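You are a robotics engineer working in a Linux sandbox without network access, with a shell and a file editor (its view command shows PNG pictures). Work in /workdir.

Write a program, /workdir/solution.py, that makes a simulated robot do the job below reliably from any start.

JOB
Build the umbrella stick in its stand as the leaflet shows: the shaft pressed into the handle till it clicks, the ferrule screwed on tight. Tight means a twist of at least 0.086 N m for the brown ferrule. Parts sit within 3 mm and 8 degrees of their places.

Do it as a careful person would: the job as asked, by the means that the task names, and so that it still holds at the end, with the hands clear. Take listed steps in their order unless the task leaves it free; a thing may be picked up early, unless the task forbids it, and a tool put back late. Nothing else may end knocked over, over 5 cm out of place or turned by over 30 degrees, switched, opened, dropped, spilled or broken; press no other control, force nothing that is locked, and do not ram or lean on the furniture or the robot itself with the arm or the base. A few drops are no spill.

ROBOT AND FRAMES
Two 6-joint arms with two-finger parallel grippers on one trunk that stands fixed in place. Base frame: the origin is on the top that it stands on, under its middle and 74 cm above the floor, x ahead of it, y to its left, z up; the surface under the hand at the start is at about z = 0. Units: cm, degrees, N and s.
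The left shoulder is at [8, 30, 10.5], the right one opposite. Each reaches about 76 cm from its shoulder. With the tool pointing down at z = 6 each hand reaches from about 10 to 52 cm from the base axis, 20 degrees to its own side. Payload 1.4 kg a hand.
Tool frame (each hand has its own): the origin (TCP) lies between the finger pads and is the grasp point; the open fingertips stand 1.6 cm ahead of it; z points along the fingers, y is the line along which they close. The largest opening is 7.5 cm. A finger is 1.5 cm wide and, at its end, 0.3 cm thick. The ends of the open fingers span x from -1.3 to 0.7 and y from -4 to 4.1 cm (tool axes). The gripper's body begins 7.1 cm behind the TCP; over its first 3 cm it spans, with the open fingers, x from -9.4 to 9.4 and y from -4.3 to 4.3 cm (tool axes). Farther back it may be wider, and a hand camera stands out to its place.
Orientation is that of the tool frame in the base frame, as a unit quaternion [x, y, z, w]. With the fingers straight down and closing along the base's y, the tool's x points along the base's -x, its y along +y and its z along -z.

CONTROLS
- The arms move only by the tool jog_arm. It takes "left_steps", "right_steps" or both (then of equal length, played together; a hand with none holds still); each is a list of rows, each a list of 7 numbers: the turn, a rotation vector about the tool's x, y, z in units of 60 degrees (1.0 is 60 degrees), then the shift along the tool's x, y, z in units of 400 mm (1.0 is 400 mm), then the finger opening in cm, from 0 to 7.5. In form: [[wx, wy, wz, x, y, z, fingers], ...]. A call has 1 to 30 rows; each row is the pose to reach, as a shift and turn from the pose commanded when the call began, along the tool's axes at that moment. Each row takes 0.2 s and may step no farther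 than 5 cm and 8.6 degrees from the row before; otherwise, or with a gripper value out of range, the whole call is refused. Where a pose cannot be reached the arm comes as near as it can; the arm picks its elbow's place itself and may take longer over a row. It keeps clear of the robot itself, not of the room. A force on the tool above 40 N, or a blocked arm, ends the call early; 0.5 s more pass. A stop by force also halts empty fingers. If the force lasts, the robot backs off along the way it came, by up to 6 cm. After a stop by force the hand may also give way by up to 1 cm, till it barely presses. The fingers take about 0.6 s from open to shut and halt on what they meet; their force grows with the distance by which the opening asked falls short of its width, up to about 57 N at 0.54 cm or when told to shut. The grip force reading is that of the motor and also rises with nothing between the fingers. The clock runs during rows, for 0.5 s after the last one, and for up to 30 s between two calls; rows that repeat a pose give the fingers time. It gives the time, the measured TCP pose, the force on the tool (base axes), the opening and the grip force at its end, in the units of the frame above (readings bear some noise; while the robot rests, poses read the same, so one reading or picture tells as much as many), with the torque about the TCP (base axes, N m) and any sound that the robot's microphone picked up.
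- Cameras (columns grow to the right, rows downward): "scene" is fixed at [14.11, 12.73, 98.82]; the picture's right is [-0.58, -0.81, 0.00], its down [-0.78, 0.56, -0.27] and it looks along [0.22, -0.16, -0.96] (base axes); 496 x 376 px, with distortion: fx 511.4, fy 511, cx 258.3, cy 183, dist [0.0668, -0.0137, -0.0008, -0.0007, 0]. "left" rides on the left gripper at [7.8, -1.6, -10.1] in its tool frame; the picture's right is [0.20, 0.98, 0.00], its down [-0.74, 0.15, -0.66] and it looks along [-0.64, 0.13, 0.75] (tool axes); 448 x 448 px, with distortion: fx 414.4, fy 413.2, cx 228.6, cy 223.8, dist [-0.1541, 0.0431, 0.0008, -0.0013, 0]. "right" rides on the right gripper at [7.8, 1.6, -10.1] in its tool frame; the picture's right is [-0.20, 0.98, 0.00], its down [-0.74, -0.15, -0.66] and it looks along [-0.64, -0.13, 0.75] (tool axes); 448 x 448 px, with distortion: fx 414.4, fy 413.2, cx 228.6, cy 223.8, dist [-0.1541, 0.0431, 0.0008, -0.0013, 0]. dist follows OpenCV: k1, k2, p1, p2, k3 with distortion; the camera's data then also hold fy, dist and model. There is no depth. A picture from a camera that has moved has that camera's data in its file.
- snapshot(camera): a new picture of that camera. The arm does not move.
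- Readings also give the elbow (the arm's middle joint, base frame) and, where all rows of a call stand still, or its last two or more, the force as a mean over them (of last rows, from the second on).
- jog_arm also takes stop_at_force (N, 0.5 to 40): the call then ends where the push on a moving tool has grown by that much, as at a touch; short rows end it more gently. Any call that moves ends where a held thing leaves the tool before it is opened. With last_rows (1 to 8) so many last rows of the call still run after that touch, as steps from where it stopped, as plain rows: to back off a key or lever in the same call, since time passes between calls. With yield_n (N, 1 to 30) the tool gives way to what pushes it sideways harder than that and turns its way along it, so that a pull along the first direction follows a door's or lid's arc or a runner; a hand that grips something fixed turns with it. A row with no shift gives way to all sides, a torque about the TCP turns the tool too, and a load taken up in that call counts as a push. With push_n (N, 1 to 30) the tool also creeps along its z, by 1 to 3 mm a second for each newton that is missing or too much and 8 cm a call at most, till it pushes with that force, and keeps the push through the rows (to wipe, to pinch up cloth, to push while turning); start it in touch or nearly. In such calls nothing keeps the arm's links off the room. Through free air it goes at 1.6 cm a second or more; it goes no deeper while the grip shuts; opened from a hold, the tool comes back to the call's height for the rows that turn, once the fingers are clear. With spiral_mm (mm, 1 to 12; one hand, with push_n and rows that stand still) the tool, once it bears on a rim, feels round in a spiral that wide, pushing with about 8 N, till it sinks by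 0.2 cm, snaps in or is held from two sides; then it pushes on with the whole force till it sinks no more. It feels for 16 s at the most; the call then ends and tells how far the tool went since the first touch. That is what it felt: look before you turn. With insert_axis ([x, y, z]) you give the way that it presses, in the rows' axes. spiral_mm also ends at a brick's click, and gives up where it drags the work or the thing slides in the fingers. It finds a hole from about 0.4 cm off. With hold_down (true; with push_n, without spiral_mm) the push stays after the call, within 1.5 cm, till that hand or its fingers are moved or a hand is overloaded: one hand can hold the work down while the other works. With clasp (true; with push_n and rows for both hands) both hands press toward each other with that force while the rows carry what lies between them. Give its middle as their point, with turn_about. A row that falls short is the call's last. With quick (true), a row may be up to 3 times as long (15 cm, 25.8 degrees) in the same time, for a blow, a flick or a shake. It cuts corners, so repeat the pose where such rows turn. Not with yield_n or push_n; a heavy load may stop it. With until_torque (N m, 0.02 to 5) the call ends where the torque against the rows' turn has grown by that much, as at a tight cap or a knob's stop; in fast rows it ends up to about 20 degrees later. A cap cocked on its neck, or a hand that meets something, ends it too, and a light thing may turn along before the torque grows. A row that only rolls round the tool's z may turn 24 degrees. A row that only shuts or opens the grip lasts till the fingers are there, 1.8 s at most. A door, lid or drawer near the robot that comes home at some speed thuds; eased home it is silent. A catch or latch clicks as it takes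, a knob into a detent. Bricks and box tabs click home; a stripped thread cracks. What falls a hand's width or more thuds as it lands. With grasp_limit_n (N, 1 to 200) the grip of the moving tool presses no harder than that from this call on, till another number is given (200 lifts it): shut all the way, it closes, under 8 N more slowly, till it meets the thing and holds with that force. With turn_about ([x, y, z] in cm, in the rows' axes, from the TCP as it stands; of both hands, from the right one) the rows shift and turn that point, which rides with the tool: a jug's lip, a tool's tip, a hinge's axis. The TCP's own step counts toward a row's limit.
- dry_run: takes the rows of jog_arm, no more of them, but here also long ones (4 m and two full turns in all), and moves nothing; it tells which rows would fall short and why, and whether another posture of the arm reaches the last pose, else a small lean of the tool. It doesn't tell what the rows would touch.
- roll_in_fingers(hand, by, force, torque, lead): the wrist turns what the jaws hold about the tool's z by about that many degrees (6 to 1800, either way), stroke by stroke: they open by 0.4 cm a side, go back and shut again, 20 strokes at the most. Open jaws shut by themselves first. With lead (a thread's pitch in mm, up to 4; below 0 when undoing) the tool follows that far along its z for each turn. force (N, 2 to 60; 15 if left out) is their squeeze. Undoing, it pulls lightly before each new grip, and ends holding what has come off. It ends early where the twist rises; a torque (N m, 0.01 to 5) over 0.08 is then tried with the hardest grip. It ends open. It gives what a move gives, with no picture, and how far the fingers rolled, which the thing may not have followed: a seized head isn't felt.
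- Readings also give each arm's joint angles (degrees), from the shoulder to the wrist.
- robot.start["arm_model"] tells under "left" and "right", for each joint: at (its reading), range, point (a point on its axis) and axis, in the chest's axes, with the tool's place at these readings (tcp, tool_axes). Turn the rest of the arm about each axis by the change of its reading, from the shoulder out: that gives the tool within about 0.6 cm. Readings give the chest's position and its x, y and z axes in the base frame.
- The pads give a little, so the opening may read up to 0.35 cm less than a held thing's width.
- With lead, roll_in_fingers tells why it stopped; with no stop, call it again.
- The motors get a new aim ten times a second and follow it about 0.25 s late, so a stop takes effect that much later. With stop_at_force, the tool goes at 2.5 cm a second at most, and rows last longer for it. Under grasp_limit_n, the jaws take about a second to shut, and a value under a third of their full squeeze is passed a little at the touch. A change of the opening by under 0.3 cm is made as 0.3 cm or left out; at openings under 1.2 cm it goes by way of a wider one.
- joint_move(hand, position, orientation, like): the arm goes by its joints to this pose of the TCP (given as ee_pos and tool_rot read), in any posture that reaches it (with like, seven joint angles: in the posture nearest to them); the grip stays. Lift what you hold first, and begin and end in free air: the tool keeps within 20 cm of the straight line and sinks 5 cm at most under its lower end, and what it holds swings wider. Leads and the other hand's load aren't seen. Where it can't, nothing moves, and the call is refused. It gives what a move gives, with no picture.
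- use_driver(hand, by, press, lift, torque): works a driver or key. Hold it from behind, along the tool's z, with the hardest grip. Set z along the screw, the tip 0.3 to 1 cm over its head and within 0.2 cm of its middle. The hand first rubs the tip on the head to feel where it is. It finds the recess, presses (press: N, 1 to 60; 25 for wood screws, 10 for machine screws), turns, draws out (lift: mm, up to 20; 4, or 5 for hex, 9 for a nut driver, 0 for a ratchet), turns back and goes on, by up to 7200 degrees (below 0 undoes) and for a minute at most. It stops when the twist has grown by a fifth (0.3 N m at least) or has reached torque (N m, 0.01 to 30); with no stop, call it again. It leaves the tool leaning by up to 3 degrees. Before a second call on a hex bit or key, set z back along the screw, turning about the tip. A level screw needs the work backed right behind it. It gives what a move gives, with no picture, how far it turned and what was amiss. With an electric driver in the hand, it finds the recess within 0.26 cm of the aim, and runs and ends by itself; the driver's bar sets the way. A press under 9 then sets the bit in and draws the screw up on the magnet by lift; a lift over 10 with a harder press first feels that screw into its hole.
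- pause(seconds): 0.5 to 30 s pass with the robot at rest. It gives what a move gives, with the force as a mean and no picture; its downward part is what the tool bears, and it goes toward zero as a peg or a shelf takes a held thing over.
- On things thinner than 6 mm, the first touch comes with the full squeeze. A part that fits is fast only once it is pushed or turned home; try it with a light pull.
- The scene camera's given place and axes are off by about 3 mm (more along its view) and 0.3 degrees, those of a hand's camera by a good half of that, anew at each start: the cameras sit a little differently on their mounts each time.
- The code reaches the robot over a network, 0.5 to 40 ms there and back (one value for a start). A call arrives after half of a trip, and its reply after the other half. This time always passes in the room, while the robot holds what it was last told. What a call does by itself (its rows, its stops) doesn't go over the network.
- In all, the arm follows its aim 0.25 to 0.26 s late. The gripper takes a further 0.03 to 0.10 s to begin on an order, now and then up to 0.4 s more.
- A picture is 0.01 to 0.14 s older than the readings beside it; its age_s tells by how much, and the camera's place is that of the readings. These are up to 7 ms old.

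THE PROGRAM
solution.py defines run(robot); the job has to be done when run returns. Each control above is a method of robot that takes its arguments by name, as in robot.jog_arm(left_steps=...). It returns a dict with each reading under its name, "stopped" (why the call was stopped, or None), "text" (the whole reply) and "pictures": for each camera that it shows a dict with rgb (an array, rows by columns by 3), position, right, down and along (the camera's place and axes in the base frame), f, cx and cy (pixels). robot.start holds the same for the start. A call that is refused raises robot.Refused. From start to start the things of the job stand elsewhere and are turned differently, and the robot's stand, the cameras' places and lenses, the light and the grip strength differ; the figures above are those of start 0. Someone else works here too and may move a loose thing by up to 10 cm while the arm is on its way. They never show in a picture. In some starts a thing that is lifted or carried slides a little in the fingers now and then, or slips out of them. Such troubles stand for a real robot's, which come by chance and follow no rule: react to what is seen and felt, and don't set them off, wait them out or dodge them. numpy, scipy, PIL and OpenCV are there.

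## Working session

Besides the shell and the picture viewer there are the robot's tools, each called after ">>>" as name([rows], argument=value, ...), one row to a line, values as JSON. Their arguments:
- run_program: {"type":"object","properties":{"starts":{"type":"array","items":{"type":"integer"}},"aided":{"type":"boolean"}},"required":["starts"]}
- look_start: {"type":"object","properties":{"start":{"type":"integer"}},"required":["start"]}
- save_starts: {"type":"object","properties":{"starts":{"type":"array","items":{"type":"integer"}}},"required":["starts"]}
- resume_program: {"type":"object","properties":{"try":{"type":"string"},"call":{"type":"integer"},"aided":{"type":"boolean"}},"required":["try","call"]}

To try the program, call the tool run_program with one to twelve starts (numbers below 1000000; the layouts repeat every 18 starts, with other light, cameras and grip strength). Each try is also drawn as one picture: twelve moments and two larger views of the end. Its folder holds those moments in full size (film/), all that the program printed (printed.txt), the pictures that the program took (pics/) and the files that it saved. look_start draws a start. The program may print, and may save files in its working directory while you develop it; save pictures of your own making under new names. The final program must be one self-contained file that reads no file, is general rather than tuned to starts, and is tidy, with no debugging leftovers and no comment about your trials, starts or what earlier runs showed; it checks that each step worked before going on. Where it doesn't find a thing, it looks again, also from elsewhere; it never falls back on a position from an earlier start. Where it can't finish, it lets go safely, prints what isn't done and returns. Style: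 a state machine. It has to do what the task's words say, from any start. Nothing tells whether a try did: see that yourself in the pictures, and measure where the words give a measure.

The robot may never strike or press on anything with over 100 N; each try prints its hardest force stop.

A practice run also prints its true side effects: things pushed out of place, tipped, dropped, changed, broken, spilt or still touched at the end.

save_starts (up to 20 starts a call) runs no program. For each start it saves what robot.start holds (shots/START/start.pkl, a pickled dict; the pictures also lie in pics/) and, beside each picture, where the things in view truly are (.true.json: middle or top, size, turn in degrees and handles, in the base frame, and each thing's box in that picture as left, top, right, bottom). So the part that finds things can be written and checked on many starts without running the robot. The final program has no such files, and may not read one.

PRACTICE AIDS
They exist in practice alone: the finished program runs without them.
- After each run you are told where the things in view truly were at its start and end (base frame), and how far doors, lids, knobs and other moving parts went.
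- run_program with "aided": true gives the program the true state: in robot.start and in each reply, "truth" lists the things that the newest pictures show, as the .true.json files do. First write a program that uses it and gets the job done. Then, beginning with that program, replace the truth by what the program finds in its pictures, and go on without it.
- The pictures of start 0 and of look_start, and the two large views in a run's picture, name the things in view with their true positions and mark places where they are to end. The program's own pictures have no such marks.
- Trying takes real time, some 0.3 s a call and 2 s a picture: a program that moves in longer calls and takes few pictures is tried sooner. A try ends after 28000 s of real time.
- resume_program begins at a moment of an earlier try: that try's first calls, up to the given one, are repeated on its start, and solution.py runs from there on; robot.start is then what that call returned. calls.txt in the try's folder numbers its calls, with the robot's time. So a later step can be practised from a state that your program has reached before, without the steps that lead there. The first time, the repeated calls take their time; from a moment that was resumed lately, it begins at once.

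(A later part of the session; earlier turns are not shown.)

```bash
cd /workdir && cat src/c_motion.py
```

```text
# ------------------------------------------------------------------------------ arms in motion

OPEN = 7.5
TRAVEL_FLOOR = 6.0
FRICTION = np.array([0.35, 1.0, 0.85, 1.0, 0.65, 0.7])        # degrees that a moving joint trails its aim
STIFFNESS = np.array([1.4, 1.4, 1.4, 0.16, 0.16, 0.16])       # N m per degree between aim and joint
BREAKAWAY = np.array([0.55, 1.45, 1.2, 1.3, 0.9, 1.05])       # smallest pulse that moves a resting joint

FINGER_BALLS = np.array([(x, radius, z, radius) for z, radius, xs in (
    (1.38, 0.22, (-0.35, 0.1, 0.5)), (0.7, 0.27, (-0.9, -0.25, 0.45)), (0.0, 0.33, (-1.5, -0.6, 0.4)),
    (-1.0, 0.5, (-2.3, -1.0, 0.25)), (-2.2, 0.7, (-3.2, -1.6, 0.0)), (-3.6, 0.95, (-4.4, -2.3, -0.2)),
    (-5.8, 1.3, (-8.3, -6.3, -4.3, -2.3, -0.5))) for x in xs])
BODY_BALLS = np.array(
    [(x, y, -8.0, 1.25) for x in (-8.6, -6.5, -4.4, -2.3, -0.3) for y in (-3.2, -1.1, 1.1, 3.2)]
    + [(-4.4, 0, z, 3.2) for z in (-11, -14, -17, -20)] + [(-8.3, 0, -9.8, 1.7), (-8.4, 0, -16.6, 3.4)])
CAMERA_BALLS = np.array([(x, 0.2 * x, -12 + 0.08 * x, 0.8) for x in (0, 1.7, 3.4, 5.1, 6.8)]
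                        + [(8.7, 1.8, -11.1, 1.6)])


class Arm:
    """What is known of one arm: its readings, its aim, its friction and what it holds."""

    def __init__(self, hand, start):
        self.hand = hand
        self.chain, self.nominal = Chain(hand, start), Chain(hand, start)
        self.slack = np.zeros(6)
        self.lag = np.array([-FRICTION, FRICTION])
        self.pulse = np.array([BREAKAWAY, BREAKAWAY])
        self.grip = OPEN
        self.load = None
        self.q = None
        self.read(start)
        self.aim = self.q.copy()
        self.mount = inverse(self.nominal.frames(self.q)[0]) @ View(start["pictures"][hand]).pose

    def read(self, reply):
        """Takes the motor angles from a reply, sharpened by the finer readings of the tool's pose."""
        q = np.delete(np.array(reply[self.hand + "_joint angles"], float), 2)
        tool = self.nominal.frames(q)[0]
        rotation = Rotation.from_quat(reply[self.hand + "_tool_rot"]).as_matrix()
        miss = np.r_[reply[self.hand + "_ee_pos"] - tool[:3, 3], turn_of(rotation @ tool[:3, :3].T), np.zeros(6)]
        weight = 1 / np.repeat([0.008, 0.06, 0.035, 0.035], 3)
        system = np.vstack([self.nominal.twists(q, tool[:3, 3]), np.eye(6)])
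        q += np.linalg.lstsq(system * weight[:, None], miss * weight, rcond=None)[0]
        if self.q is not None:
            self.slack = np.clip(self.slack - (q - self.q), -PLAY, PLAY)
        self.q = q
        self.opening = reply[self.hand + "_grip_width"]
        self.force, self.torque = (np.array(reply[self.hand + key], float) for key in ("_force", "_torque"))

    @property
    def links(self):
        return self.chain.links(self.q) + self.slack

    @property
    def tool(self):
        return self.chain.frames(self.links)[0]

    @property
    def rest(self):
        """The aim, relative to the joints, at which friction holds them best."""
        return self.lag.mean(0)

    def rows(self, aims, grips):
        start = inverse(self.chain.frames(self.aim)[0])
        steps = [start @ tool for tool in self.chain.frames(np.array(aims))[0]]
        return [[*map(float, turn_of(s[:3, :3]) / 60), *map(float, s[:3, 3] / 40), float(grip)]
                for s, grip in zip(steps, grips)]

    def balls(self, motors, opening=None, load=True):
        """Centres (n, m, 3) and radii (m) of balls that cover the arm; the finger balls come first."""
        motors = np.atleast_2d(motors)
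        tools, p, _ = self.chain.frames(motors + self.chain.links(motors[0]) - motors[0])
        finger = FINGER_BALLS + [0, (self.opening if opening is None else opening) / 2, 0, 0]
        local = [finger, finger * [1, -1, 1, 1], BODY_BALLS, CAMERA_BALLS * [1, self.chain.side, 1, 1]]
        if load and self.load is not None:
            covering = self.load.shape.balls
            local.append(np.c_[carry(self.load.place, covering[:, :3]), covering[:, 3]])
        local = np.vstack(local)
        centres = local[:, :3] @ tools[:, :3, :3].transpose(0, 2, 1) + tools[:, None, :3, 3]
        links = [p[:, j] + share * (p[:, j + 1] - p[:, j]) for j in (1, 2) for share in (0.25, 0.5, 0.75, 1.0)]
        return np.concatenate([centres, np.stack(links, 1)], 1), np.r_[local[:, 3], 4.5, 4.5, 4.5, 6, 4.5, 4.5, 4.5, 4.5]


def prism(place, half=(0.0, 0.0), radius=0.0, top=0.0):
    """An upright obstacle: a rectangle with rounded corners that reaches up to a height."""
    return [place[0, 3], place[1, 3], *unit(place[:2, 0] + 1e-9), *half, radius, top]


def prism_distance(points, prisms):
    """Distances (..., k) of points from upright obstacles; below zero inside."""
    x, y, c, s, half_x, half_y, radius, top = np.asarray(prisms, float).T
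    dx, dy = points[..., :1] - x, points[..., 1:2] - y
    u, v = abs(c * dx + s * dy) - half_x, abs(c * dy - s * dx) - half_y
    side = np.hypot(np.maximum(u, 0), np.maximum(v, 0)) + np.minimum(np.maximum(u, v), 0) - radius
    over = points[..., 2:] - top
    return np.hypot(np.maximum(side, 0), np.maximum(over, 0)) + np.minimum(np.maximum(side, over), 0)


class Rig:
    """Both arms, moved through a room whose obstacles are known."""

    def __init__(self, robot):
        self.robot = robot
        self.left, self.right = self.arms = [Arm(hand, robot.start) for hand in ("left", "right")]
        self.obstacles = {"robot": [prism(pose(), radius=6, top=8), prism(pose(), radius=3, top=100)]
                          + [prism(pose(arm.chain.base), radius=5.0, top=15) for arm in self.arms]
                          + [prism(pose(arm.chain.base), (3.8, 10), top=0.6) for arm in self.arms]}
        self.wall, self.scene_error = None, np.eye(4)
        self.heard, self.tints, self.spacing = "", {}, 2.0
        self.random = np.random.default_rng(0)

    def other(self, arm):
        return self.right if arm is self.left else self.left

    # -- talking to the robot

    def take(self, reply):
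        for arm in self.arms:
            arm.read(reply)
        self.heard += " ".join(line for line in reply["text"].splitlines() if "sound" in line or "heard" in line)
        self.note(reply)  #DBG
        return reply

    def send(self, arm, aims, grips=None, **options):
        """Plays a list of motor aims, one row each."""
        grips = [arm.grip] * len(aims) if grips is None else grips
        aims, rows = np.clip(aims, arm.chain.low + 0.3, arm.chain.high - 0.3), []
        for before, aim, grip in zip([arm.aim, *aims], aims, grips):
            a, b = arm.chain.frames([before, aim])[0]
            pieces = int(max(norm(b[:3, 3] - a[:3, 3]) / 4.7, norm(turn_of(b[:3, :3] @ a[:3, :3].T)) / 8.2)) + 1
            rows += [(between, grip) for between in np.linspace(before, aim, pieces + 1)[1:]]
        aims, grips = zip(*rows)
        for first in range(0, len(aims), 30):
            part = slice(first, first + 30)
            try:
                reply = self.robot.jog_arm(**{arm.hand + "_steps": arm.rows(aims[part], grips[part])}, **options)
            except self.robot.Refused as refusal:
                raise Trouble(f"a move was refused: {refusal}")
            self.take(reply)
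            arm.aim, arm.grip = np.array(aims[part][-1]), grips[part][-1]
            AIMS[self.calls] = arm.hand, arm.aim.copy(), options  #DBG
            if reply["stopped"] or "out of reach" in reply["text"]:
                self.spacing += 0.8 * ("other arm" in reply["text"])
                self.regain(arm)
                raise Trouble(f"a move ended early: {reply['stopped'] or 'out of reach'}")

    def regain(self, arm):
        """After a move that ended early, makes the aim known again by setting it to where the arm is."""
        arm.aim = arm.q.copy()
        tool = arm.nominal.frames(arm.aim)[0]
        try:
            self.take(self.robot.joint_move(hand=arm.hand, position=tool[:3, 3].tolist(),
                                            orientation=Rotation.from_matrix(tool[:3, :3]).as_quat().tolist()))
        except self.robot.Refused:
            pass

    def snapshot(self, arm=None):
        camera = arm.hand if arm else "scene"
        reply = self.robot.snapshot(camera=camera)
        self.truth = reply.get("truth")  #DBG
        picture = reply["pictures"][camera]
        view = View(picture)
        view.arm, view.tint = arm, self.tints.get(camera, view.tint)
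        view.tools = {a.hand: a.tool for a in self.arms}
        view.openings = {a.hand: a.opening for a in self.arms}
        if arm:
            view.motors, view.slack = arm.q.copy(), arm.slack.copy()
            view.pose = arm.tool @ arm.mount
        else:
            view.pose = self.scene_error @ view.pose
        self.keep(view, picture)  #DBG
        return view

    # -- moving against friction

    def follow(self, arm, path, speed=2.0, learn=True, **options):
        """Runs along a path of motor angles at `speed` cm a row, with the aim ahead by each joint's friction."""
        path = np.vstack([arm.q, path])
        dense = np.vstack([np.linspace(a, b, int(abs(b - a).max()) + 2) for a, b in zip(path, path[1:])])
        changes = np.diff(arm.chain.frames(dense)[0], axis=0)
        steps = np.max([norm(changes[:, :3, 3], axis=1), 0.55 * deg(norm(changes[:, :3, :3], axis=(1, 2))) / np.sqrt(2),
                        0.5 * norm(np.diff(dense, axis=0), axis=1)], 0)
        length = np.r_[0, np.cumsum(steps)]
        count = int(length[-1] / speed) + 3
        pace = np.minimum(np.minimum(np.arange(count), np.arange(count)[::-1] * 0.7) + 0.6, 2.0)
        while length[-1] * pace.max() / pace.sum() > speed * 1.1:
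            pace = np.insert(pace, pace.argmax(), pace.max())
        marks = np.r_[0, np.cumsum(pace)] / pace.sum() * length[-1]
        points = np.array([np.interp(marks, length, joint) for joint in dense.T]).T
        drift, aims, furthest = np.zeros(6), [], points[0]
        for point in points[1:]:
            drift = np.where(abs(point - furthest) > 0.12, np.sign(point - furthest), drift)
            furthest = np.where((point - furthest) * drift > 0, point, furthest)
            aims.append(point + np.select([drift < 0, drift > 0], arm.lag, arm.rest))
        self.send(arm, aims + aims[-1:], **options)
        if learn:
            for j in np.flatnonzero(abs(points[-1] - points[max(-6, -len(points))]) > 1.0):
                way = int(drift[j] > 0)
                trailing = np.clip((arm.aim[j] - arm.q[j]) * drift[j], -0.3, 2.0) * drift[j]
                arm.lag[way, j] += 0.25 * (trailing - arm.lag[way, j])

    def straight(self, arm, goal, start=None):
        """Motor angles along the straight line to a tool pose, or None if some lie out of reach."""
        start = arm.chain.tool(arm.q) if start is None else start
        count = int(max(norm(goal[:3, 3] - start[:3, 3]), norm(turn_of(goal[:3, :3] @ start[:3, :3].T)) / 5)) + 1
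        path = [arm.chain.motors(blend(start, goal, (k + 1) / count), 0.3) for k in range(count)]
        return None if any(q is None for q in path) else np.array(path)

    def slide(self, arm, goal, speed=0.8, **options):
        path = self.straight(arm, goal)
        if path is None:
            raise Trouble("a straight move is out of reach")
        self.follow(arm, path, speed, **options)

    def nudge(self, arm, change):
        """Moves resting joints by fractions of a degree: a short pulse of the aim breaks them loose."""
        way, joints = (change > 0).astype(int), np.arange(6)
        size, before, slack = np.minimum(abs(change), 0.6), arm.q, arm.slack
        kick = np.sign(change) * (arm.pulse[way, joints] + 1.3 * size)
        landing = before + arm.rest + change
        self.send(arm, [np.where(size > 0, landing + kick - np.sign(change) * size, landing), landing])
        gone = (arm.q - before) * np.sign(change)
        arm.slack = np.where(abs(arm.q - before) > 0.15, -0.3 * PLAY * np.sign(arm.q - before), slack)
        NUDGES.append((arm.hand, before, change, kick, arm.rest, arm.q - before))  #DBG
        adjust = np.select([gone < 0.35 * abs(change), gone > 1.5 * abs(change) + 0.05], [0.14, -0.2], 0.0)
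        arm.pulse[way, joints] = np.clip(arm.pulse[way, joints] + adjust * (size > 0), 0.4 * BREAKAWAY, 1.8 * BREAKAWAY)

    def settle(self, arm, goal, point=(0, 0, 0), within=(0.1, 0.1, 1.5, 2.0), course=UP, tries=12):
        """Nudges the tool until a point of it lies as at the goal pose. Returns the miss in tolerances.

        `within` allows a miss beside a course, in height, in tilt and in heading.
        """
        gauge = np.diag(1 / np.repeat(within, (2, 1, 2, 1)))
        gauge[:2, 2] = -course[:2] / course[2] / within[0]
        ease = np.array([0.12, 0.2, 0.25, 0.5, 0.6, 0.7])
        for attempt in range(tries + 1):
            tool = arm.tool
            miss = gauge @ np.r_[carry(goal, point) - carry(tool, point), turn_of(goal[:3, :3] @ tool[:3, :3].T)]
            worst = max(norm(miss[:2]), abs(miss[2]), norm(miss[3:5]), abs(miss[5]))
            if worst <= 1 or attempt == tries:
                self.log("settle", attempt, worst.round(1)) if worst > 1 or attempt > 7 else None  #DBG
                return worst
            system = gauge @ arm.chain.twists(arm.links, carry(tool, point))
            change = np.zeros(6)
            for count in range(1, 7):
                options = []
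                for joints in map(list, itertools.combinations(range(6), count)):
                    a = system[:, joints]
                    step = np.linalg.solve(a.T @ a + np.diag(0.01 / ease[joints] ** 2), a.T @ miss)
                    options.append((norm(miss - a @ step) + 0.1 * norm(step / ease[joints]), joints, step))
                cost, joints, step = min(options, key=lambda option: option[0])
                if norm(miss - system[:, joints] @ step) < 0.7 or count == 6:
                    change[joints] = step
                    break
            if abs(change).max() > 1.2:
                self.follow(arm, [arm.q + change], 0.5)
            else:
                self.nudge(arm, change)

    def set_grip(self, arm, opening, **options):
        self.send(arm, [arm.q + arm.rest] * 3, [opening] * 3, **options)

    def squeeze(self, arm, newtons):
        self.set_grip(arm, 0.0, grasp_limit_n=newtons)
        self.set_grip(arm, 0.0)

    def clicked(self):
        return "snap" in self.heard or "click" in self.heard

    # -- keeping clear

    def gaps(self, arm, motors, skip=(), opening=None, load=True, partner=None):
        """For each set of motor angles: the arm's smallest gap to anything else, and its height over the table."""
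        centres, radii = arm.balls(motors, opening, load)
        prisms = [p for name, group in self.obstacles.items() if name not in skip for p in group]
        reach = prism_distance(centres, prisms)
        reach[:, -8:, 2:4] = np.inf
        gaps = reach.min(-1)
        if self.wall is not None:
            frame, half_width = self.wall
            local = carry(inverse(frame), centres)
            gaps = np.minimum(gaps, np.maximum(local[..., 2], abs(local[..., 0]) - half_width))
        other = self.other(arm)
        theirs, their_radii = other.balls(other.q if partner is None else partner)
        squares = (centres ** 2).sum(-1)[..., None] + (theirs[0] ** 2).sum(-1) - 2 * centres @ theirs[0].T
        between = np.sqrt(np.maximum(squares, 0)) - radii[:, None] - their_radii
        wrist = arm.chain.frames(np.atleast_2d(motors))[1]
        unfolded = norm(wrist[:, 4] - wrist[:, 1], axis=1) - 17.5
        return (np.min([(gaps - radii).min(1), between.min((1, 2)) - self.spacing, unfolded], 0),
                (centres[..., 2] - radii).min(1))

    def clearance(self, arm, motors, floor=0.0, **options):
        gaps, heights = self.gaps(arm, motors, **options)
        return min(gaps.min(), heights.min() - floor)

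    def route(self, arm, goal, margin=2.0):
        """A path of motor angles to the goal that keeps clear of everything, or None."""
        ends = np.array(self.gaps(arm, [arm.q, goal]))[..., None]

        def free(a, b):
            line = np.linspace(a, b, int(abs(b - a).max() / 1.5) + 2)
            away = np.array([abs(line - end).max(1) for end in (arm.q, goal)])
            need = np.minimum([[margin], [TRAVEL_FLOOR + margin]], (ends - 0.3 + [[[0.08]], [[0.15]]] * away).min(1))
            return np.all(np.array(self.gaps(arm, line)) >= need)

        if free(arm.q, goal):
            return [goal]
        low, high = arm.chain.low + 3, arm.chain.high - 3
        trees = [[[arm.q]], [[goal]]]
        for attempt in range(400):
            mine, theirs = trees[attempt % 2], trees[1 - attempt % 2]
            branch = mine[0 if attempt < 40 else self.random.integers(len(mine))]
            share = self.random.uniform(0, 0.6)
            point = branch[-1] + share * (theirs[0][0] - branch[-1])
            point += self.random.normal(size=6) * [10, 14, 14, 14, 4, 4] * self.random.uniform(0.4, 1.4) + [0, -10, 3, -3, 0, 0]
            point = np.clip(point, low, high)
            if not free(branch[-1], point):
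                continue
            mine.append(branch + [point])
            for end in sorted(theirs, key=lambda b: abs(b[-1] - point).max())[:3]:
                if free(point, end[-1]):
                    path = mine[-1] + end[::-1] if attempt % 2 == 0 else end + mine[-1][::-1]
                    for _ in range(3):
                        for k in range(1, len(path) - 1):
                            nearer = 0.65 * path[k] + 0.175 * (path[k - 1] + path[k + 1])
                            if free(path[k - 1], nearer) and free(nearer, path[k + 1]):
                                path[k] = nearer
                    return path[1:]
        return None

    def travel(self, arm, goal):
        """Goes through free air to a set of motor angles; if the robot refuses one way, takes a wider one."""
        for margin in (2.0, 3.5, 5.0):
            path = None if goal is None else self.route(arm, goal, margin) or self.route(arm, goal, 1.0)
            if path is None:
                break
            try:
                return self.follow(arm, path, 3.2) if abs(goal - arm.q).max() > 1 else None
            except Trouble as trouble:
                self.log("TRAVEL", trouble, np.array(path))  #DBG
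                if "reach" not in str(trouble):
                    raise
        raise Trouble("there is no free way for the arm")
```

```bash
cd /workdir && cat src/b_shapes.py src/d_calib.py
```

```text
# ------------------------------------------------------------------------------------ shapes

def circle(radius, z, corners=32):
    angles = np.arange(corners) * 2 * np.pi / corners
    return np.c_[radius * np.cos(angles), radius * np.sin(angles), np.full(corners, z)]


def oblong(half_x, half_y, z, rounding=0.0, corners=4):
    """A level rectangle with rounded corners."""
    per = corners // 4
    angles = rad(np.repeat([0, 90, 180, 270], per) + np.tile(np.linspace(0, 90, per) if per > 1 else 45, 4))
    signs = np.repeat([(1, 1), (-1, 1), (-1, -1), (1, -1)], per, 0)
    flat = signs * (half_x - rounding, half_y - rounding) + rounding * np.c_[np.cos(angles), np.sin(angles)]
    return np.c_[flat, np.full(corners, z)]


def lathe(*profile, corners=32):
    """A round solid; its profile of (radius, height) runs outward, up and inward again."""
    return np.array([circle(radius, z, corners) for radius, z in profile])


def crown(radius, *heights):
    """The profile of two flanges on a hub, with a groove between them."""
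    radii = 0.685, radius, radius, 0.85, 0.85, radius, radius, 0.685
    return zip(radii, np.repeat(heights, (2, 2, 2, 1, 1)))


def block(half_x, half_y, bottom, top):
    return np.array([oblong(0, 0, bottom), oblong(half_x, half_y, bottom), oblong(half_x, half_y, top), oblong(0, 0, top)])


def blocked(eye, points, quads):
    """Which points lie hidden from the eye behind one of some flat four-sided faces."""
    corners, sights = quads - eye, points - eye
    normals = np.cross(corners[:, 2] - corners[:, 0], corners[:, 3] - corners[:, 1])
    heights = np.sum(normals * corners.mean(1), 1)
    front = heights < -1e-9
    corners, normals, heights = corners[front], normals[front], heights[front]
    hit = sights @ normals.T * (1 - 0.06 / norm(sights, axis=1, keepdims=True)) < heights
    for k in range(4):
        hit &= sights @ np.cross(corners[:, k - 1], corners[:, k]).T <= 1e-9
    return hit.any(1)


class Shape:
    """A surface made of lofts; a loft is a closed run of rings (rings, corners, 3)."""

    def __init__(self, *lofts):
        self.lofts, quads, edges = lofts, [], []
        for a in lofts:
            b, d = np.roll(a, -1, 1), np.roll(a, -1, 0)
            c = np.roll(b, -1, 0)
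            normals = unit(np.cross(c - a, d - b))
            quads.append(np.stack([a, b, c, d], 2).reshape(-1, 4, 3))
            edges.append(np.stack([a, b, normals, np.roll(normals, 1, 0)], 2).reshape(-1, 4, 3))
            edges.append(np.stack([a, d, normals, np.roll(normals, 1, 1)], 2).reshape(-1, 4, 3))
        quads, edges = np.concatenate(quads), np.concatenate(edges)
        self.quads = quads[norm(np.cross(quads[:, 2] - quads[:, 0], quads[:, 3] - quads[:, 1]), axis=1) > 1e-6]
        self.edges = edges[(norm(edges[:, 1] - edges[:, 0], axis=1) > 1e-6) & (norm(edges[:, 2:], axis=2).min(1) > 0.5)]
        self.points = self.quads.reshape(-1, 3)
        self.height = self.points[:, 2].max()
        self.radius = norm(self.points[:, :2], axis=1).max()
        self.middle = UP * self.height / 2
        size = max(self.radius, 0.6)
        self.balls = np.array([(0, 0, z, size) for z in np.linspace(0, self.height, int(self.height / size) + 3)[1:-1]])

    def outline(self, eye, spacing):
        """Points on the rims and creases that show from an eye, their tangents, and their outward directions."""
        a, b, one, two = self.edges.transpose(1, 0, 2)
        facing = np.sum(one * (eye - a), 1) > 0, np.sum(two * (eye - a), 1) > 0
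        rim = facing[0] != facing[1]
        chosen = np.flatnonzero(rim | facing[0] & (np.sum(one * two, 1) < 0.77))
        lengths = norm(np.cross((b - a)[chosen], unit(eye - a[chosen])), axis=1)
        ends = np.cumsum(lengths)
        marks = np.linspace(0, ends[-1], int(np.clip(ends[-1] / spacing, 24, 500)), endpoint=False) + 1e-4
        k = np.searchsorted(ends, marks)
        share, k = ((ends[k] - marks) / lengths[k])[:, None], chosen[k]
        points, outward = a[k] + share * (b - a)[k], unit(one[k] + two[k])
        seen = ~blocked(eye, points + 0.02 * outward, self.quads)
        return points[seen], unit(b - a)[k][seen], outward[seen], rim[k][seen]

    def skin(self, eye, count):
        """Points spread over the surface that shows from an eye."""
        q, random = self.quads, np.random.default_rng(0)
        areas = np.maximum(np.sum(np.cross(q[:, 2] - q[:, 0], q[:, 3] - q[:, 1]) * unit(eye - q[:, 0]), 1), 0)
        q = q[np.searchsorted(np.cumsum(areas), (np.arange(count) + 0.5) / count * areas.sum())]
        u, v = random.random((2, count, 1))
        points = (1 - v) * (q[:, 0] + u * (q[:, 1] - q[:, 0])) + v * (q[:, 3] + u * (q[:, 2] - q[:, 3]))
        return points[~blocked(eye, points, self.quads)]


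FINGER = ((-7.2, -9.4, 0.85, 2.6), (-5.5, -9.0, 0.8, 2.5), (-3.9, -5.63, 0.64, 1.85), (0.1, -1.9, 0.61, 0.55),
          (1.66, -0.54, 0.62, 0.3))        # sections along the tool's z: z, from x, to x, thickness


def finger_lofts(opening, margin=0.0, sections=FINGER):
    rings = [oblong((front - back) / 2 + margin, thick / 2 + margin, z + margin * (z > 1))
             + [(front + back) / 2, (opening + thick) / 2, 0] for z, back, front, thick in sections]
    finger = np.array([rings[0].mean(0) + 0 * rings[0], *rings, rings[-1].mean(0) + 0 * rings[0]])
    return finger, (finger * [1, -1, 1])[:, ::-1]


@functools.lru_cache(None)
def finger_quads(opening, margin):
    """The faces of a gripper's fingers and body in its tool frame, a little too large."""
    body = block(5.2, 4.4, -10, -6.9) - [4.3, 0, 0], block(3, 3, -20, -10) - [4.4, 0, 0]
    return Shape(*finger_lofts(opening, margin), *body).quads


SHAPES = {
    "stand": Shape(block(4.2, 5.0, 0, 0.8),
                   np.array([oblong(h, h, z) for h, z in ((2.34, 0.8), (2.34, 3.25), (1.73, 3.25), (1.55, 2.95), (1.55, 0.8))])),
    "board": Shape(block(10, 6.25, 0, 0.9)),
    "holder": Shape(lathe((0, 0), (1.2, 0), (1.2, 3.0), (0, 3.0))),
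    "handle": Shape(np.array([oblong(0, 0, 0, 0, 32), oblong(1.3, 1.3, 0, 0.65, 32), oblong(1.5, 1.5, 0.4, 0.75, 32),
                              oblong(1.5, 1.5, 5.0, 0.75, 32), oblong(1.35, 1.35, 5.6, 0.7, 32),
                              circle(0.42, 5.6), circle(0.42, 2.6), circle(0, 2.6)])),
    "shaft": Shape(lathe((0, 0), (0.385, 0), (0.385, 13.4), (0.29, 13.4), (0.29, 17.5), (0, 17.5), corners=24)),
    "cup": Shape(lathe((0.43, 0), (1.3, 0), (1.62, 0.36), (1.84, 0.68), (1.9, 0.9), (1.9, 1.8), (1.68, 1.8), (1.68, 1.0),
                       (1.2, 0.27), (0.43, 0.27))),
    "spring": Shape(lathe((0, 0), (0.6, 0), (0.6, 2.6), (0, 2.6))),
    "runner": Shape(lathe((0.44, 0), (0.68, 0), (0.68, 0.15), (0.54, 0.45), (0.54, 1.3), (0.685, 1.57),
                          *crown(1.11, 3.45, 3.67, 3.9, 4.23, 4.4), (0.44, 4.4))),
    "sleeve": Shape(lathe((0.44, 0), (0.68, 0), (0.68, 2.2), (0.44, 2.2))),
    "notch": Shape(lathe((0.32, 0), (0.685, 0), *crown(1.17, 0.5, 0.71, 0.935, 1.2, 1.3), (0.32, 1.3))),
    "washer": Shape(lathe((0.33, 0), (1.4, 0), (1.4, 0.3), (0.33, 0.3))),
    "rosette": Shape(lathe((0.33, 0), (1.86, 0), (1.86, 0.3), (0.33, 0.3))),
    "cap": Shape(lathe((0.32, 0), (1.6, 0), (1.6, 0.36), (1.42, 0.58), (1.15, 0.71), (0.8, 0.8), (0.32, 0.84))),
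    "ferrule": Shape(lathe((0, 0), (0.795, 0), (0.795, 1.8), (0.66, 2.8), (0.5, 3.6), (0.4, 3.8), (0, 3.8))),
}


# --------------------------------------------------------------------------- self-calibration

# Where the tool goes (x, y toward its own side, z) and how it is turned (azimuth inward, lean, bank, roll).
CALIBRATION_POSES = [(30, 20, 27, 35, 40, 0, 0), (40, 16, 26, 10, 45, 22, -10), (42, 4, 27, 5, 48, -15, 15),
                     (33, -3, 26, 10, 38, 10, 0), (36, 7, 15, 20, 20, -18, -12), (40, 12, 13, 40, 35, 15, 12),
                     (27, 3, 15, 5, 15, 0, 0), (26, 10, 22, 0, 30, -20, 0), (38, 0, 17, 35, 45, 0, -15)]


def calibration_tour(rig, arm):
    side, views = arm.chain.side, []
    for x, y, z, azimuth, lean, bank, roll in CALIBRATION_POSES:
        rotation = spin(2, side * azimuth) @ spin(0, side * bank) @ spin(1, 180 - lean) @ spin(2, side * roll)
        for lift in (0, 4, 8, 12):
            goal = arm.chain.motors(pose([x, -side * y, z + lift], rotation @ spin(1, -1.5 * lift)))
            if goal is not None and rig.clearance(arm, goal, TRAVEL_FLOOR) > 2:
                rig.travel(arm, goal)
                views.append(rig.snapshot(arm))
                break
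    return views


def match_views(views):
    """Pairs of rays that show the same spot, for each pair of views."""
    sift, found = cv2.SIFT_create(900, contrastThreshold=0.02, enable_precise_upscale=True), []
    for view in views:
        mask = np.full((view.height, view.width), 255, np.uint8)
        for quad in view.project(carry(view.tools[view.arm.hand], finger_quads(OPEN, 0.5)[:40])):
            cv2.fillConvexPoly(mask, quad.astype(np.int32), 0)
        mask[-view.height // 6:] = 0
        spots, marks = sift.detectAndCompute(cv2.cvtColor(view.rgb, cv2.COLOR_RGB2GRAY), mask)
        found.append((view.rays([spot.pt for spot in spots]), marks) if len(spots) > 20 else None)
    pairs = []
    for i, j in itertools.combinations(range(len(views)), 2):
        if found[i] is None or found[j] is None or norm(views[i].eye - views[j].eye) < 3:
            continue
        best = np.array([(a.queryIdx, a.trainIdx) for a, b in cv2.BFMatcher().knnMatch(found[i][1], found[j][1], k=2)
                         if a.distance < 0.7 * b.distance
                         and norm(found[i][0][a.queryIdx] - found[j][0][a.trainIdx]) > 0.01])
        if len(best) >= 15:
            a, b = found[i][0][best[:, 0]], found[j][0][best[:, 1]]
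            good = cv2.findEssentialMat(a[:, :2] / a[:, 2:], b[:, :2] / b[:, 2:], np.eye(3), cv2.RANSAC, 0.999, 0.0025)[1]
            if good is not None and good.sum() >= 12:
                pairs.append((i, j, a[good[:, 0] > 0], b[good[:, 0] > 0]))
    return pairs


def adjust_arms(arms, views, pairs):
    """Finds the joint offsets and camera mounts with which all matched rays meet. Returns the spots."""
    doubt = np.r_[np.tile(np.repeat([4.0, 0.17], 6), 2), np.tile(0.5 * PLAY + 0.01, len(views))]
    x, mounts = np.zeros(len(doubt)), [arm.mount for arm in arms]
    for step in range(16):
        for k, arm in enumerate(arms):
            own = x[12 * k:]
            arm.chain.offset, arm.mount = own[:6].copy(), moved(mounts[k], own[6:9], turn(own[9:12]))
        effects = np.zeros((len(views), 6, len(x)))
        for i, view in enumerate(views):
            k, jitter, chain = 12 * arms.index(view.arm), slice(24 + 6 * i, 30 + 6 * i), view.arm.chain
            links = chain.links(view.motors) + view.slack + x[jitter]
            tool = chain.frames(links)[0]
            view.pose, view.tools[view.arm.hand] = tool @ view.arm.mount, tool
            effects[i, :, k:k + 6] = effects[i, :, jitter] = chain.twists(links, view.eye)
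            effects[i, :3, k + 6:k + 9] = effects[i, 3:, k + 9:k + 12] = tool[:3, :3]
        normal, slope, spots = np.diag(doubt ** -2.0), x / doubt ** 2, []
        for i, j, a, b in pairs:
            a, b, base = a @ views[i].pose[:3, :3].T, b @ views[j].pose[:3, :3].T, views[j].eye - views[i].eye
            across, turn_a, turn_b = np.cross(a, b), np.cross(a, np.cross(b, base)), np.cross(b, np.cross(base, a))
            scale = views[i].focal[0] / np.sqrt((turn_a ** 2 + turn_b ** 2).sum(1))
            miss = across @ base * scale
            weight = 1 / (1 + (miss / max(0.5, 40 * 0.6 ** step)) ** 2)
            rows = np.c_[-across, rad(turn_a), across, rad(turn_b)] * scale[:, None]
            effect = np.vstack([effects[i], effects[j]])
            normal += effect.T @ (rows.T @ (rows * weight[:, None])) @ effect
            slope += effect.T @ (rows.T @ (miss * weight))
            depth = (np.cross(base, b) * across).sum(1) / (across ** 2).sum(1)
            spots.append((views[i].eye + a * depth[:, None])[(abs(miss) < 0.5) & (norm(across, axis=1) > 0.15)])
        x -= np.linalg.solve(normal, slope)
    return np.vstack(spots)


def level_arms(arms, views, fixtures):
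    """Tilts and lifts both arms' footing so that their cameras see the stand and the boards lie on the table."""
    seen, shift = [], np.zeros(3)
    for fixture in fixtures:
        expected, fixture.place = fixture.place[:3, 3], moved(fixture.place, shift)
        locate(views, fixture, (3.5, 3.5, 1.5) if not seen else (2, 2, 1.5))
        good = locate(views, fixture, (0.6, 0.6, 0.6))[1]
        shift = shift if seen else fixture.place[:3, 3] - expected
        if len(good) >= 2:
            fit(good, {fixture: [0.5, 0.5, 0.5, 1.5, 1.5, 3]}, spreads=(5, 4, 3, 2, 1.4, 1))
            seen.append(carry(fixture.place, oblong(*fixture.shape.points[:, :2].max(0), 0)))
    if not seen:
        raise Trouble("the hand cameras saw neither the stand nor a board")
    middle = np.vstack(seen).mean(0)
    normal = np.linalg.svd(np.vstack(seen) - middle)[2][2]
    change = moved(np.eye(4), -UP * middle[2], swing(normal * np.sign(normal[2]), UP), middle)
    for arm in arms:
        arm.chain.base, arm.chain.footing = carry(change, arm.chain.base), change[:3, :3] @ arm.chain.footing
    for view in views:
        view.pose, view.tools = change @ view.pose, {hand: change @ tool for hand, tool in view.tools.items()}
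    for fixture in fixtures:
        place = change @ fixture.place
        fixture.place = pose(place[:3, 3] * [1, 1, 0], spin(2, heading(place[:3, 0])))
    return change


def find_leaflet(spots, random):
    """The frame of the leaflet's face (z toward the robot, x level) and half its width, or None."""
    spots = spots[(spots[:, 2] > 3) & (spots[:, 0] > 42) & (spots[:, 0] < 80)]
    if len(spots) < 100:
        return None
    trios = spots[random.integers(len(spots), size=(150, 3))]
    normals = unit(np.cross(trios[:, 1] - trios[:, 0], trios[:, 2] - trios[:, 0]))
    near = (abs(spots @ normals.T - np.sum(trios[:, 0] * normals, 1)) < 0.4) & (norm(normals, axis=1) > 0.5)
    face = spots[near[:, near.sum(0).argmax()]]
    normal = np.linalg.svd(face - face.mean(0), full_matrices=False)[2][2]
    normal *= -np.sign(normal[0])
    level = unit(np.cross(UP, normal))
    low, high = np.percentile((face - face.mean(0)) @ level, [0.3, 99.7])
    return pose(face.mean(0) + level * (low + high) / 2, np.c_[level, np.cross(normal, level), normal]), (high - low) / 2 + 5
```

```bash
cd /workdir && cat src/e_fit.py src/h_plan.py
```

```text
# ------------------------------------------------------------------- fitting shapes to pictures

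class Thing:
    """Something with a known shape; its place is in the base frame, or in the tool frame of its holder."""

    def __init__(self, name, place, holder=None, shape=None):
        self.name, self.shape = name, shape or SHAPES[name]
        self.place, self.holder = place, holder

    def at(self, place):
        return Thing(self.name, place, self.holder, self.shape)

    def frame(self, view):
        return view.tools[self.holder.hand] if self.holder else np.eye(4)

    def seen_at(self, view):
        return self.frame(view) @ self.place


@functools.lru_cache(6)
def gradients(view):
    """A picture's slopes to the right and downward, and how large they are from grain alone."""
    smooth = cv2.GaussianBlur((view.rgb / np.float32(128)) ** 1.4, (0, 0), 0.7)
    gain = 2.5 / (cv2.GaussianBlur(smooth.mean(2), (0, 0), 6)[..., None] + 0.04) ** 0.6
    dx, dy = cv2.Scharr(smooth, -1, 1, 0) * gain, cv2.Scharr(smooth, -1, 0, 1) * gain
    return dx, dy, max(float(np.percentile(norm(dx[::2, ::2], axis=2), 45)), 0.6)


def ribbing(view, thing):
    """How much each pixel of a hand picture looks like the turns of a coil about a thing's axis, from 0 to 1."""
    foot, top = view.project(carry(thing.seen_at(view), [0 * UP, UP]))
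    size, length = (view.width, view.height), int(np.clip(0.4 * norm(top - foot), 4, 20)) // 2 * 2 + 1
    level = cv2.getRotationMatrix2D(tuple(foot), heading(top - foot), 1.0)
    grey = np.log(cv2.GaussianBlur(view.rgb.astype(np.float32).mean(2), (0, 0), 0.7) + 30)
    slope = cv2.Sobel(cv2.warpAffine(grey, level, size, borderMode=cv2.BORDER_REPLICATE), -1, 1, 0) / 8
    rises, falls = (cv2.dilate(np.maximum(way * slope, 0), np.ones((1, length))) for way in (1, -1))
    ribs = cv2.erode(np.minimum(rises, falls), np.ones((1, length - 2))) ** 2
    ribs /= ribs + max(0.012 ** 2, 9 * np.percentile(slope ** 2, 60))
    return cv2.warpAffine(ribs, level, size, flags=cv2.WARP_INVERSE_MAP | cv2.INTER_LINEAR)


def shadowed(view, points, balls):
    """Which points a camera cannot see for some balls."""
    centres, radii = balls
    sights, lengths = unit(points - view.eye), norm(points - view.eye, axis=-1)
    along = sights @ (centres - view.eye).T
    return np.any((norm(centres - view.eye, axis=1) ** 2 - along ** 2 < radii ** 2) & (along < lengths[..., None]), -1)


def in_sight(view, points, screens=()):
    """Which points lie in the picture, and behind no hand, no arm and no other thing."""
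    quads = [carry(view.tools[hand], finger_quads(round(opening, 1), 0.1 if view.arm and view.arm.hand == hand else 0.18))
             for hand, opening in view.openings.items()]
    quads += [carry(thing.seen_at(view), thing.shape.quads) for thing in screens]
    hidden = [blocked(view.eye, points, np.concatenate(quads))] + [shadowed(view, points, balls) for balls in view.balls]
    return view.inside(view.project(points)) & ~np.any(hidden, 0)


def contour(view, thing, screens=(), spacing=2.5):
    """The edges that a thing should show: points, pixels, outward normals, and which are rims."""
    place = thing.seen_at(view)
    eye = carry(inverse(place), view.eye)
    points, tangents, outward, rim = thing.shape.outline(eye, spacing * norm(eye - thing.shape.middle) / view.focal[0])
    points, tangents, outward = carry(place, points), tangents @ place[:3, :3].T, outward @ place[:3, :3].T
    pixels = view.project(points)
    normals = unit(view.project(points + 0.01 * tangents) - pixels)[:, ::-1] * [1, -1]
    normals *= np.where(np.sum(normals * (view.project(points + 0.01 * outward) - pixels), 1) < 0, -1, 1)[:, None]
    seen = in_sight(view, points, screens)
    return points[seen], pixels[seen], normals[seen], rim[seen]


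def edge_peaks(view, thing, pixels, normals, reach):
    """Offsets and strengths (n, k) of the edges that the picture has along each normal of a thing."""
    offsets = np.arange(-reach, reach + 0.1, 0.5)
    along = normals[:, None, None, ::-1] * [1, -1] * np.array([-1.3, 0, 1.3])[:, None]
    spots = pixels[:, None, None] + normals[:, None, None] * offsets[:, None, None] + along
    *slopes, grain = gradients(view)
    if thing.name == "spring" and thing.holder:
        ribs = cv2.GaussianBlur(ribbing(view, thing), (0, 0), 1.0)
        slopes, grain = [cv2.Scharr(ribs, -1, *way)[..., None] for way in ((1, 0), (0, 1))], 1.0
    dx, dy = (sample(slope, spots).mean(2) for slope in slopes)
    across = norm(dx * normals[:, None, :1] + dy * normals[:, None, 1:], axis=2)
    lengthwise = norm(dy * normals[:, None, :1] - dx * normals[:, None, 1:], axis=2)
    before, here, after = across[:, :-2], across[:, 1:-1], across[:, 2:]
    finer = 0.25 * (after - before) / np.maximum(2 * here - before - after, 1e-6)
    clean = np.maximum(here - 0.8 * lengthwise[:, 1:-1] - grain, 0)
    return offsets[1:-1] + np.clip(finer, -0.3, 0.3), (here > before) * (here >= after) * clean / (clean + 4 * grain)


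def fit(views, doubts, screens=(), spreads=(3.0, 2.0, 1.4, 1.0, 0.8), keep=True):
    """Moves things and cameras until the things' edges lie on those in the pictures.

    `doubts` gives, for each thing and view, how far it may shift along and turn about each axis.
    Returns for each thing and view the share of its edges that were found, and their number.
    """
    things = [item for item in doubts if isinstance(item, Thing)]
    items = things + list(views)
    doubt = np.concatenate([np.broadcast_to(doubts.get(item, 1e-4), 6) for item in items])
    total, support = np.zeros(len(doubt)), {}
    before = [(view.pose, dict(view.tools)) for view in views]
    for spread in spreads:
        rows, offsets, strengths = [], [], []
        for (j, view), (i, thing) in itertools.product(enumerate(views, len(things)), enumerate(things)):
            others = [other for other in (*things, *screens) if other is not thing]
            points, pixels, normals, rim = contour(view, thing, others)
            support[thing, view] = 0.0, len(points)
            if len(points) < 6:
                continue
            offset, strength = edge_peaks(view, thing, pixels, normals, 2 * spread + 1.5)
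            pull = np.stack([np.sum((view.project(points + 0.01 * e) - pixels) * normals, 1) / 0.01 for e in np.eye(3)], 1)
            row, axes = np.zeros((len(points), len(doubt))), thing.frame(view)[:3, :3]
            arms = points - carry(thing.seen_at(view), thing.shape.middle)
            row[:, 6 * i:6 * i + 6] = np.c_[pull @ axes, rad(np.cross(arms, pull)) @ axes]
            if thing.holder is None or thing.holder is not view.arm:
                row[:, 6 * j:6 * j + 6] = -np.c_[pull, rad(np.cross(points - view.eye, pull))]
            rows.append(row), offsets.append(offset), strengths.append(strength)
            support[thing, view] = np.mean(np.max(strength * (abs(offset) < 1.3), 1)[rim]) if rim.any() else 0.0, len(points)
        if not rows:
            break
        rows, offsets, strengths = map(np.concatenate, (rows, offsets, strengths))
        step = np.zeros(len(doubt))
        for _ in range(5):
            weights = strengths ** 2 * np.exp(-0.5 * ((offsets - (rows @ step)[:, None]) / spread) ** 2)
            sums = weights.sum(1) + 1e-9
            weighted = rows * (sums / (sums + 0.15))[:, None]
            step = np.linalg.solve(weighted.T @ rows + np.diag(doubt ** -2.0),
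                                   weighted.T @ ((weights * offsets).sum(1) / sums) - total / doubt ** 2)
        total += step
        for item, change in zip(items, step.reshape(-1, 6)):
            if isinstance(item, Thing):
                item.place = moved(item.place, change[:3], turn(change[3:]), carry(item.place, item.shape.middle))
            else:
                item.correct(change)
    if not keep:
        for view, old in zip(views, before):
            view.pose, view.tools = old
    return support


# ------------------------------------------------------------------------------ planning grasps

TIP = np.array([0.15, 0.0, 1.6])        # the middle of the fingers' end edge, in the tool frame
SOCKET_RIM, HANDLE_TOP, SHAFT_STEP, SHAFT_TIP = 3.25, 6.4, 17.3, 21.33      # heights in the stand

# In the leaflet's order: height of the fingertips on the part, its width there, the squeeze (N), the height of its seat.
Part = collections.namedtuple("Part", "grip width squeeze seat")
PARTS = {"handle": Part(3.6, 3.0, 25, 0.8), "shaft": Part(4.8, 0.77, 200, 3.83), "cup": Part(0.8, 3.8, 8, 6.42),
         "spring": Part(1.8, 1.2, 8, 6.7), "runner": Part(3.2, 2.26, 9, 9.3), "sleeve": Part(1.35, 1.36, 10, 13.7),
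         "notch": Part(0.65, 2.36, 12, 17.32), "washer": Part(-0.25, 2.8, 7, 18.62), "rosette": Part(-0.25, 3.72, 7, 18.92),
         "cap": Part(-0.25, 3.2, 8, 19.22), "ferrule": Part(1.2, 1.6, 12, 20.03)}
REVERSIBLE = ("spring", "sleeve", "washer", "rosette")
Grasp = collections.namedtuple("Grasp", "arm hold opening rise")


def hold_on(name, azimuth, lean, depth=0.0, flat=False):
    """A tool pose in a part's own frame. A disc that lies flat is taken with the fingertips' lower corners."""
    rotation = leaning(azimuth, lean)
    beyond, height = 0.7 if name == "shaft" else 0.25, PARTS[name].grip
    if flat:
        beyond, height = 0.55 * np.cos(rad(lean)) - 0.12, 0.55 * np.sin(rad(lean)) + 0.1
    return pose(spin(2, azimuth) @ (beyond, 0, height) - rotation @ (TIP - depth * UP), rotation)


def release_pose(held, place):
    """The tool pose that sets a held part at a place, or a little higher if the fingertips would meet the table."""
    tool = place @ inverse(held.place)
    return moved(tool, UP * max(0.0, 0.45 - carry(tool, [TIP - (0.6, 0, 0), TIP + (0.6, 0, 0)])[:, 2].min()))


def lean_of(tool):
    """The fingers' lean from straight down, below zero when the camera's side is up."""
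    return deg(np.arctan2(-tool[2, 0], -tool[2, 2]))


def azimuth_of(tool):
    return heading(np.cross(tool[:3, 1], UP))


def squared_up(thing):
    """Turns a part's frame within its symmetry, so that its y axis is as level as can be and it points upward."""
    place = thing.place
    if thing.name in REVERSIBLE and place[2, 2] < -0.3:
        place = place @ pose(2 * thing.shape.middle, spin(0, 180))
    yaw = heading(place[2, :2]) if place[2, 2] < 0.995 else 0.0
    return place @ pose(rotation=spin(2, 90 * round(yaw / 90) if thing.name == "handle" else yaw))


class Planner:
    """Chooses how to take a part so that it can be brought to its place."""

    def __init__(self, rig, bench):
        self.rig, self.bench = rig, bench

    def reaches(self, arm, tools, opening, skip=(), margin=2.5):
        """The arm's gaps at some tool poses with the other arm parked, or None if one is out of reach."""
        motors = [arm.chain.motors(tool, margin) for tool in tools]
        if any(q is None for q in motors):
            return None
        partner = self.bench.parked(self.rig.other(arm))
        return np.min(self.rig.gaps(arm, np.array(motors), skip, opening, False, partner), 0)

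    def stance(self, arm, name, hold, caution=1.0):
        """The part's upright pose over the stand, at height zero, in which an arm brings it to its seat best."""
        stand, seat = self.bench.things["stand"].place, PARTS[name].seat
        heights = (seat, seat + 6.0) if name in ("handle", "shaft") else (max(seat, 10.0), SHAFT_TIP + 2.2)
        radial = heading(stand[:3, 3] - arm.chain.base) - azimuth_of(hold)
        yaws = radial + np.array([0, 12, -12, 25, -25, 40, -40, 55, -55])
        if name == "handle":
            yaws = sorted(heading(stand[:3, 0]) + np.arange(4) * 90, key=lambda yaw: abs(wrap(yaw - radial)))[:2]
        for yaw in yaws:
            place = pose(stand[:3, 3], spin(2, yaw))
            gaps = self.reaches(arm, [moved(place, UP * z) @ hold for z in heights], PARTS[name].width + 1,
                                ("stick", "later", "stand", name), 4 * caution)
            if gaps is not None and gaps.min() > 0.8 * caution:
                return place
        return None

    def holds(self, thing, direct):
        """Ways to take a part, each with a cost: direct ones suit its way onto the stick, the others only lift it."""
        name, place = thing.name, squared_up(thing)
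        lying, flat = bool(place[2, 2] < 0.5), self.bench.lies_flat(thing)
        frames = [place] + [place @ pose(2 * thing.shape.middle, spin(0, 180))] * (lying and name in REVERSIBLE)
        azimuths = range(0, 360, 90 if name == "handle" or lying else 12)
        if lying:
            leans = {60: 0, 56: 0.3, 64: 0.6, 72: 1.2, 80: 1.8, 90: 2.4} if direct else {56: 0, 90: 1, -90: 1, 75: 1.3, -75: 1.3, 105: 1.3, -105: 1.3}
        elif direct:
            leans = {57: 0, 60: 0.5, 54: 0.5} if name == "shaft" else {38: flat, 32: 0.6, 44: 0.6 + flat}
        else:
            leans = {15: 0, 0: 0.5, 30: 0.3, -15: 1}
        depths = (0.3, 0, -0.2) if lying else (0,) if flat else (0, -0.25)
        for frame, azimuth, lean, depth in itertools.product(frames, azimuths, leans, depths):
            hold = hold_on(name, azimuth, lean, depth, flat)
            tool = frame @ hold
            if -36 < lean_of(tool) < 62 and abs(tool[2, 1]) < 0.3:
                yield leans[lean] + 4 * abs(tool[2, 1]) - 3 * depth, frame, hold

    def grasp(self, thing, direct=True):
        """The best grasp of a part, or None. Sets the part's frame to suit."""
        name, options = thing.name, []
        self.bench.mind_clutter(middle_of(thing))
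        for (cost, frame, hold), arm in itertools.product(self.holds(thing, direct), self.rig.arms):
            q = arm.chain.motors(frame @ hold, 4.0)
            if q is not None:
                options.append((cost + (q[5] / 70) ** 2 + 8 / arm.chain.room(q), arm, frame, hold))
        skip = [name] + ["holder"] * (name == "shaft") + ["stick"] * self.bench.is_mounted(thing) + ["later"] * (name == "handle")
        sunk = self.bench.support(name, middle_of(thing)) - carry(thing.place, thing.shape.points)[:, 2].min()
        best, fits = None, {}
        for cost, arm, frame, hold in sorted(options, key=lambda option: option[0]):
            if best is not None and cost > best[0]:
                break
            tool = moved(frame @ hold, UP * max(sunk, 0.0))
            rise = -5.5 * tool[:3, 2] + UP if name == "shaft" and frame[2, 2] > 0.5 else 4.5 * UP - 2 * tool[:3, 2]
            for spare in (1.7, 1.0):
                opening = PARTS[name].width + spare
                gaps = self.reaches(arm, [moved(tool, rise * s) for s in (0, 0.18, 0.55, 1)] + [moved(tool, 5.0 * UP)], opening, skip)
                if gaps is None or gaps.min() < 0.1:
                    continue
                key = arm.hand, round(lean_of(hold))
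                if direct and key not in fits:
                    fits[key] = self.stance(arm, name, hold) is not None
                total = cost + 5 * max(0, 1.0 - gaps[1:].min()) + 6 * max(0, 0.25 - gaps[0]) + 1.7 - spare
                if fits.get(key, True) and (best is None or total < best[0]):
                    best = total, frame, Grasp(arm, hold, opening, rise)
        if best is None:
            return None
        thing.place = best[1]
        return best[2]

    def will_be_free(self, thing):
        """Whether a hand will get at a part when the stick stands."""
        self.rig.obstacles["later"] = [prism(self.bench.things["stand"].place, radius=2.0, top=SHAFT_TIP)]
        try:
            return self.grasp(thing.at(thing.place)) is not None
        finally:
            del self.rig.obstacles["later"]

    def free_spots(self):
        """Places on the bare table with room all round, the roomiest first."""
        grid = np.mgrid[14:49:2, -24:33:2, 0:1].reshape(3, -1).T.astype(float)
        grid = grid[self.bench.open_table(grid, 5.0)]
        others = [p for key, group in self.rig.obstacles.items() if key != "clutter" for p in group]
        others += [prism(pose(cell), radius=1.3, top=3) for cell in self.bench.clutter]
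        room = np.minimum(prism_distance(grid, others).min(1), norm(grid - self.bench.things["stand"].place[:3, 3], axis=1) - 7)
        spots = []
        for k in np.argsort(0.05 * norm(grid - (30, 0, 0), axis=1) - np.minimum(room, 6)):
            if room[k] > 2.5 and all(norm(grid[k] - spot) > 3 for spot in spots):
                spots.append(grid[k])
        return spots[:12]

    def resting_place(self, arm):
        """Where to put the held part down, upright if it can be done, so that it can be taken for mounting."""
        held, fallback, upright = arm.load, None, lean_of(inverse(arm.load.place))
        leans = [lean for lean in (upright, upright - 90 * np.sign(upright)) if -37 < lean < 62]
        for lean, spot in itertools.product(leans, self.free_spots()):
            self.bench.mind_clutter(spot)
            for swerve in sorted(range(-165, 181, 45 if lean == upright else 15), key=abs):
                rotation = leaning(heading(spot - arm.chain.base) + swerve, lean) @ held.place[:3, :3]
                centre = spot - UP * ((held.shape.points - held.shape.middle) @ rotation[2]).min()
                place = pose(centre - rotation @ held.shape.middle, rotation)
                tool = release_pose(held, place)
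                gaps = self.reaches(arm, [tool, moved(tool, 6 * UP)], PARTS[held.name].width + 1.4)
                if gaps is not None and gaps.min() > 0.1:
                    fallback = place if fallback is None else fallback
                    if all(self.will_be_free(Thing(held.name, moved(place, rotation=spin(2, error), about=centre)))
                           for error in (0, -9, 9)):
                        return place
        if fallback is None:
            raise Trouble("there is no room to put it down")
        return fallback
```

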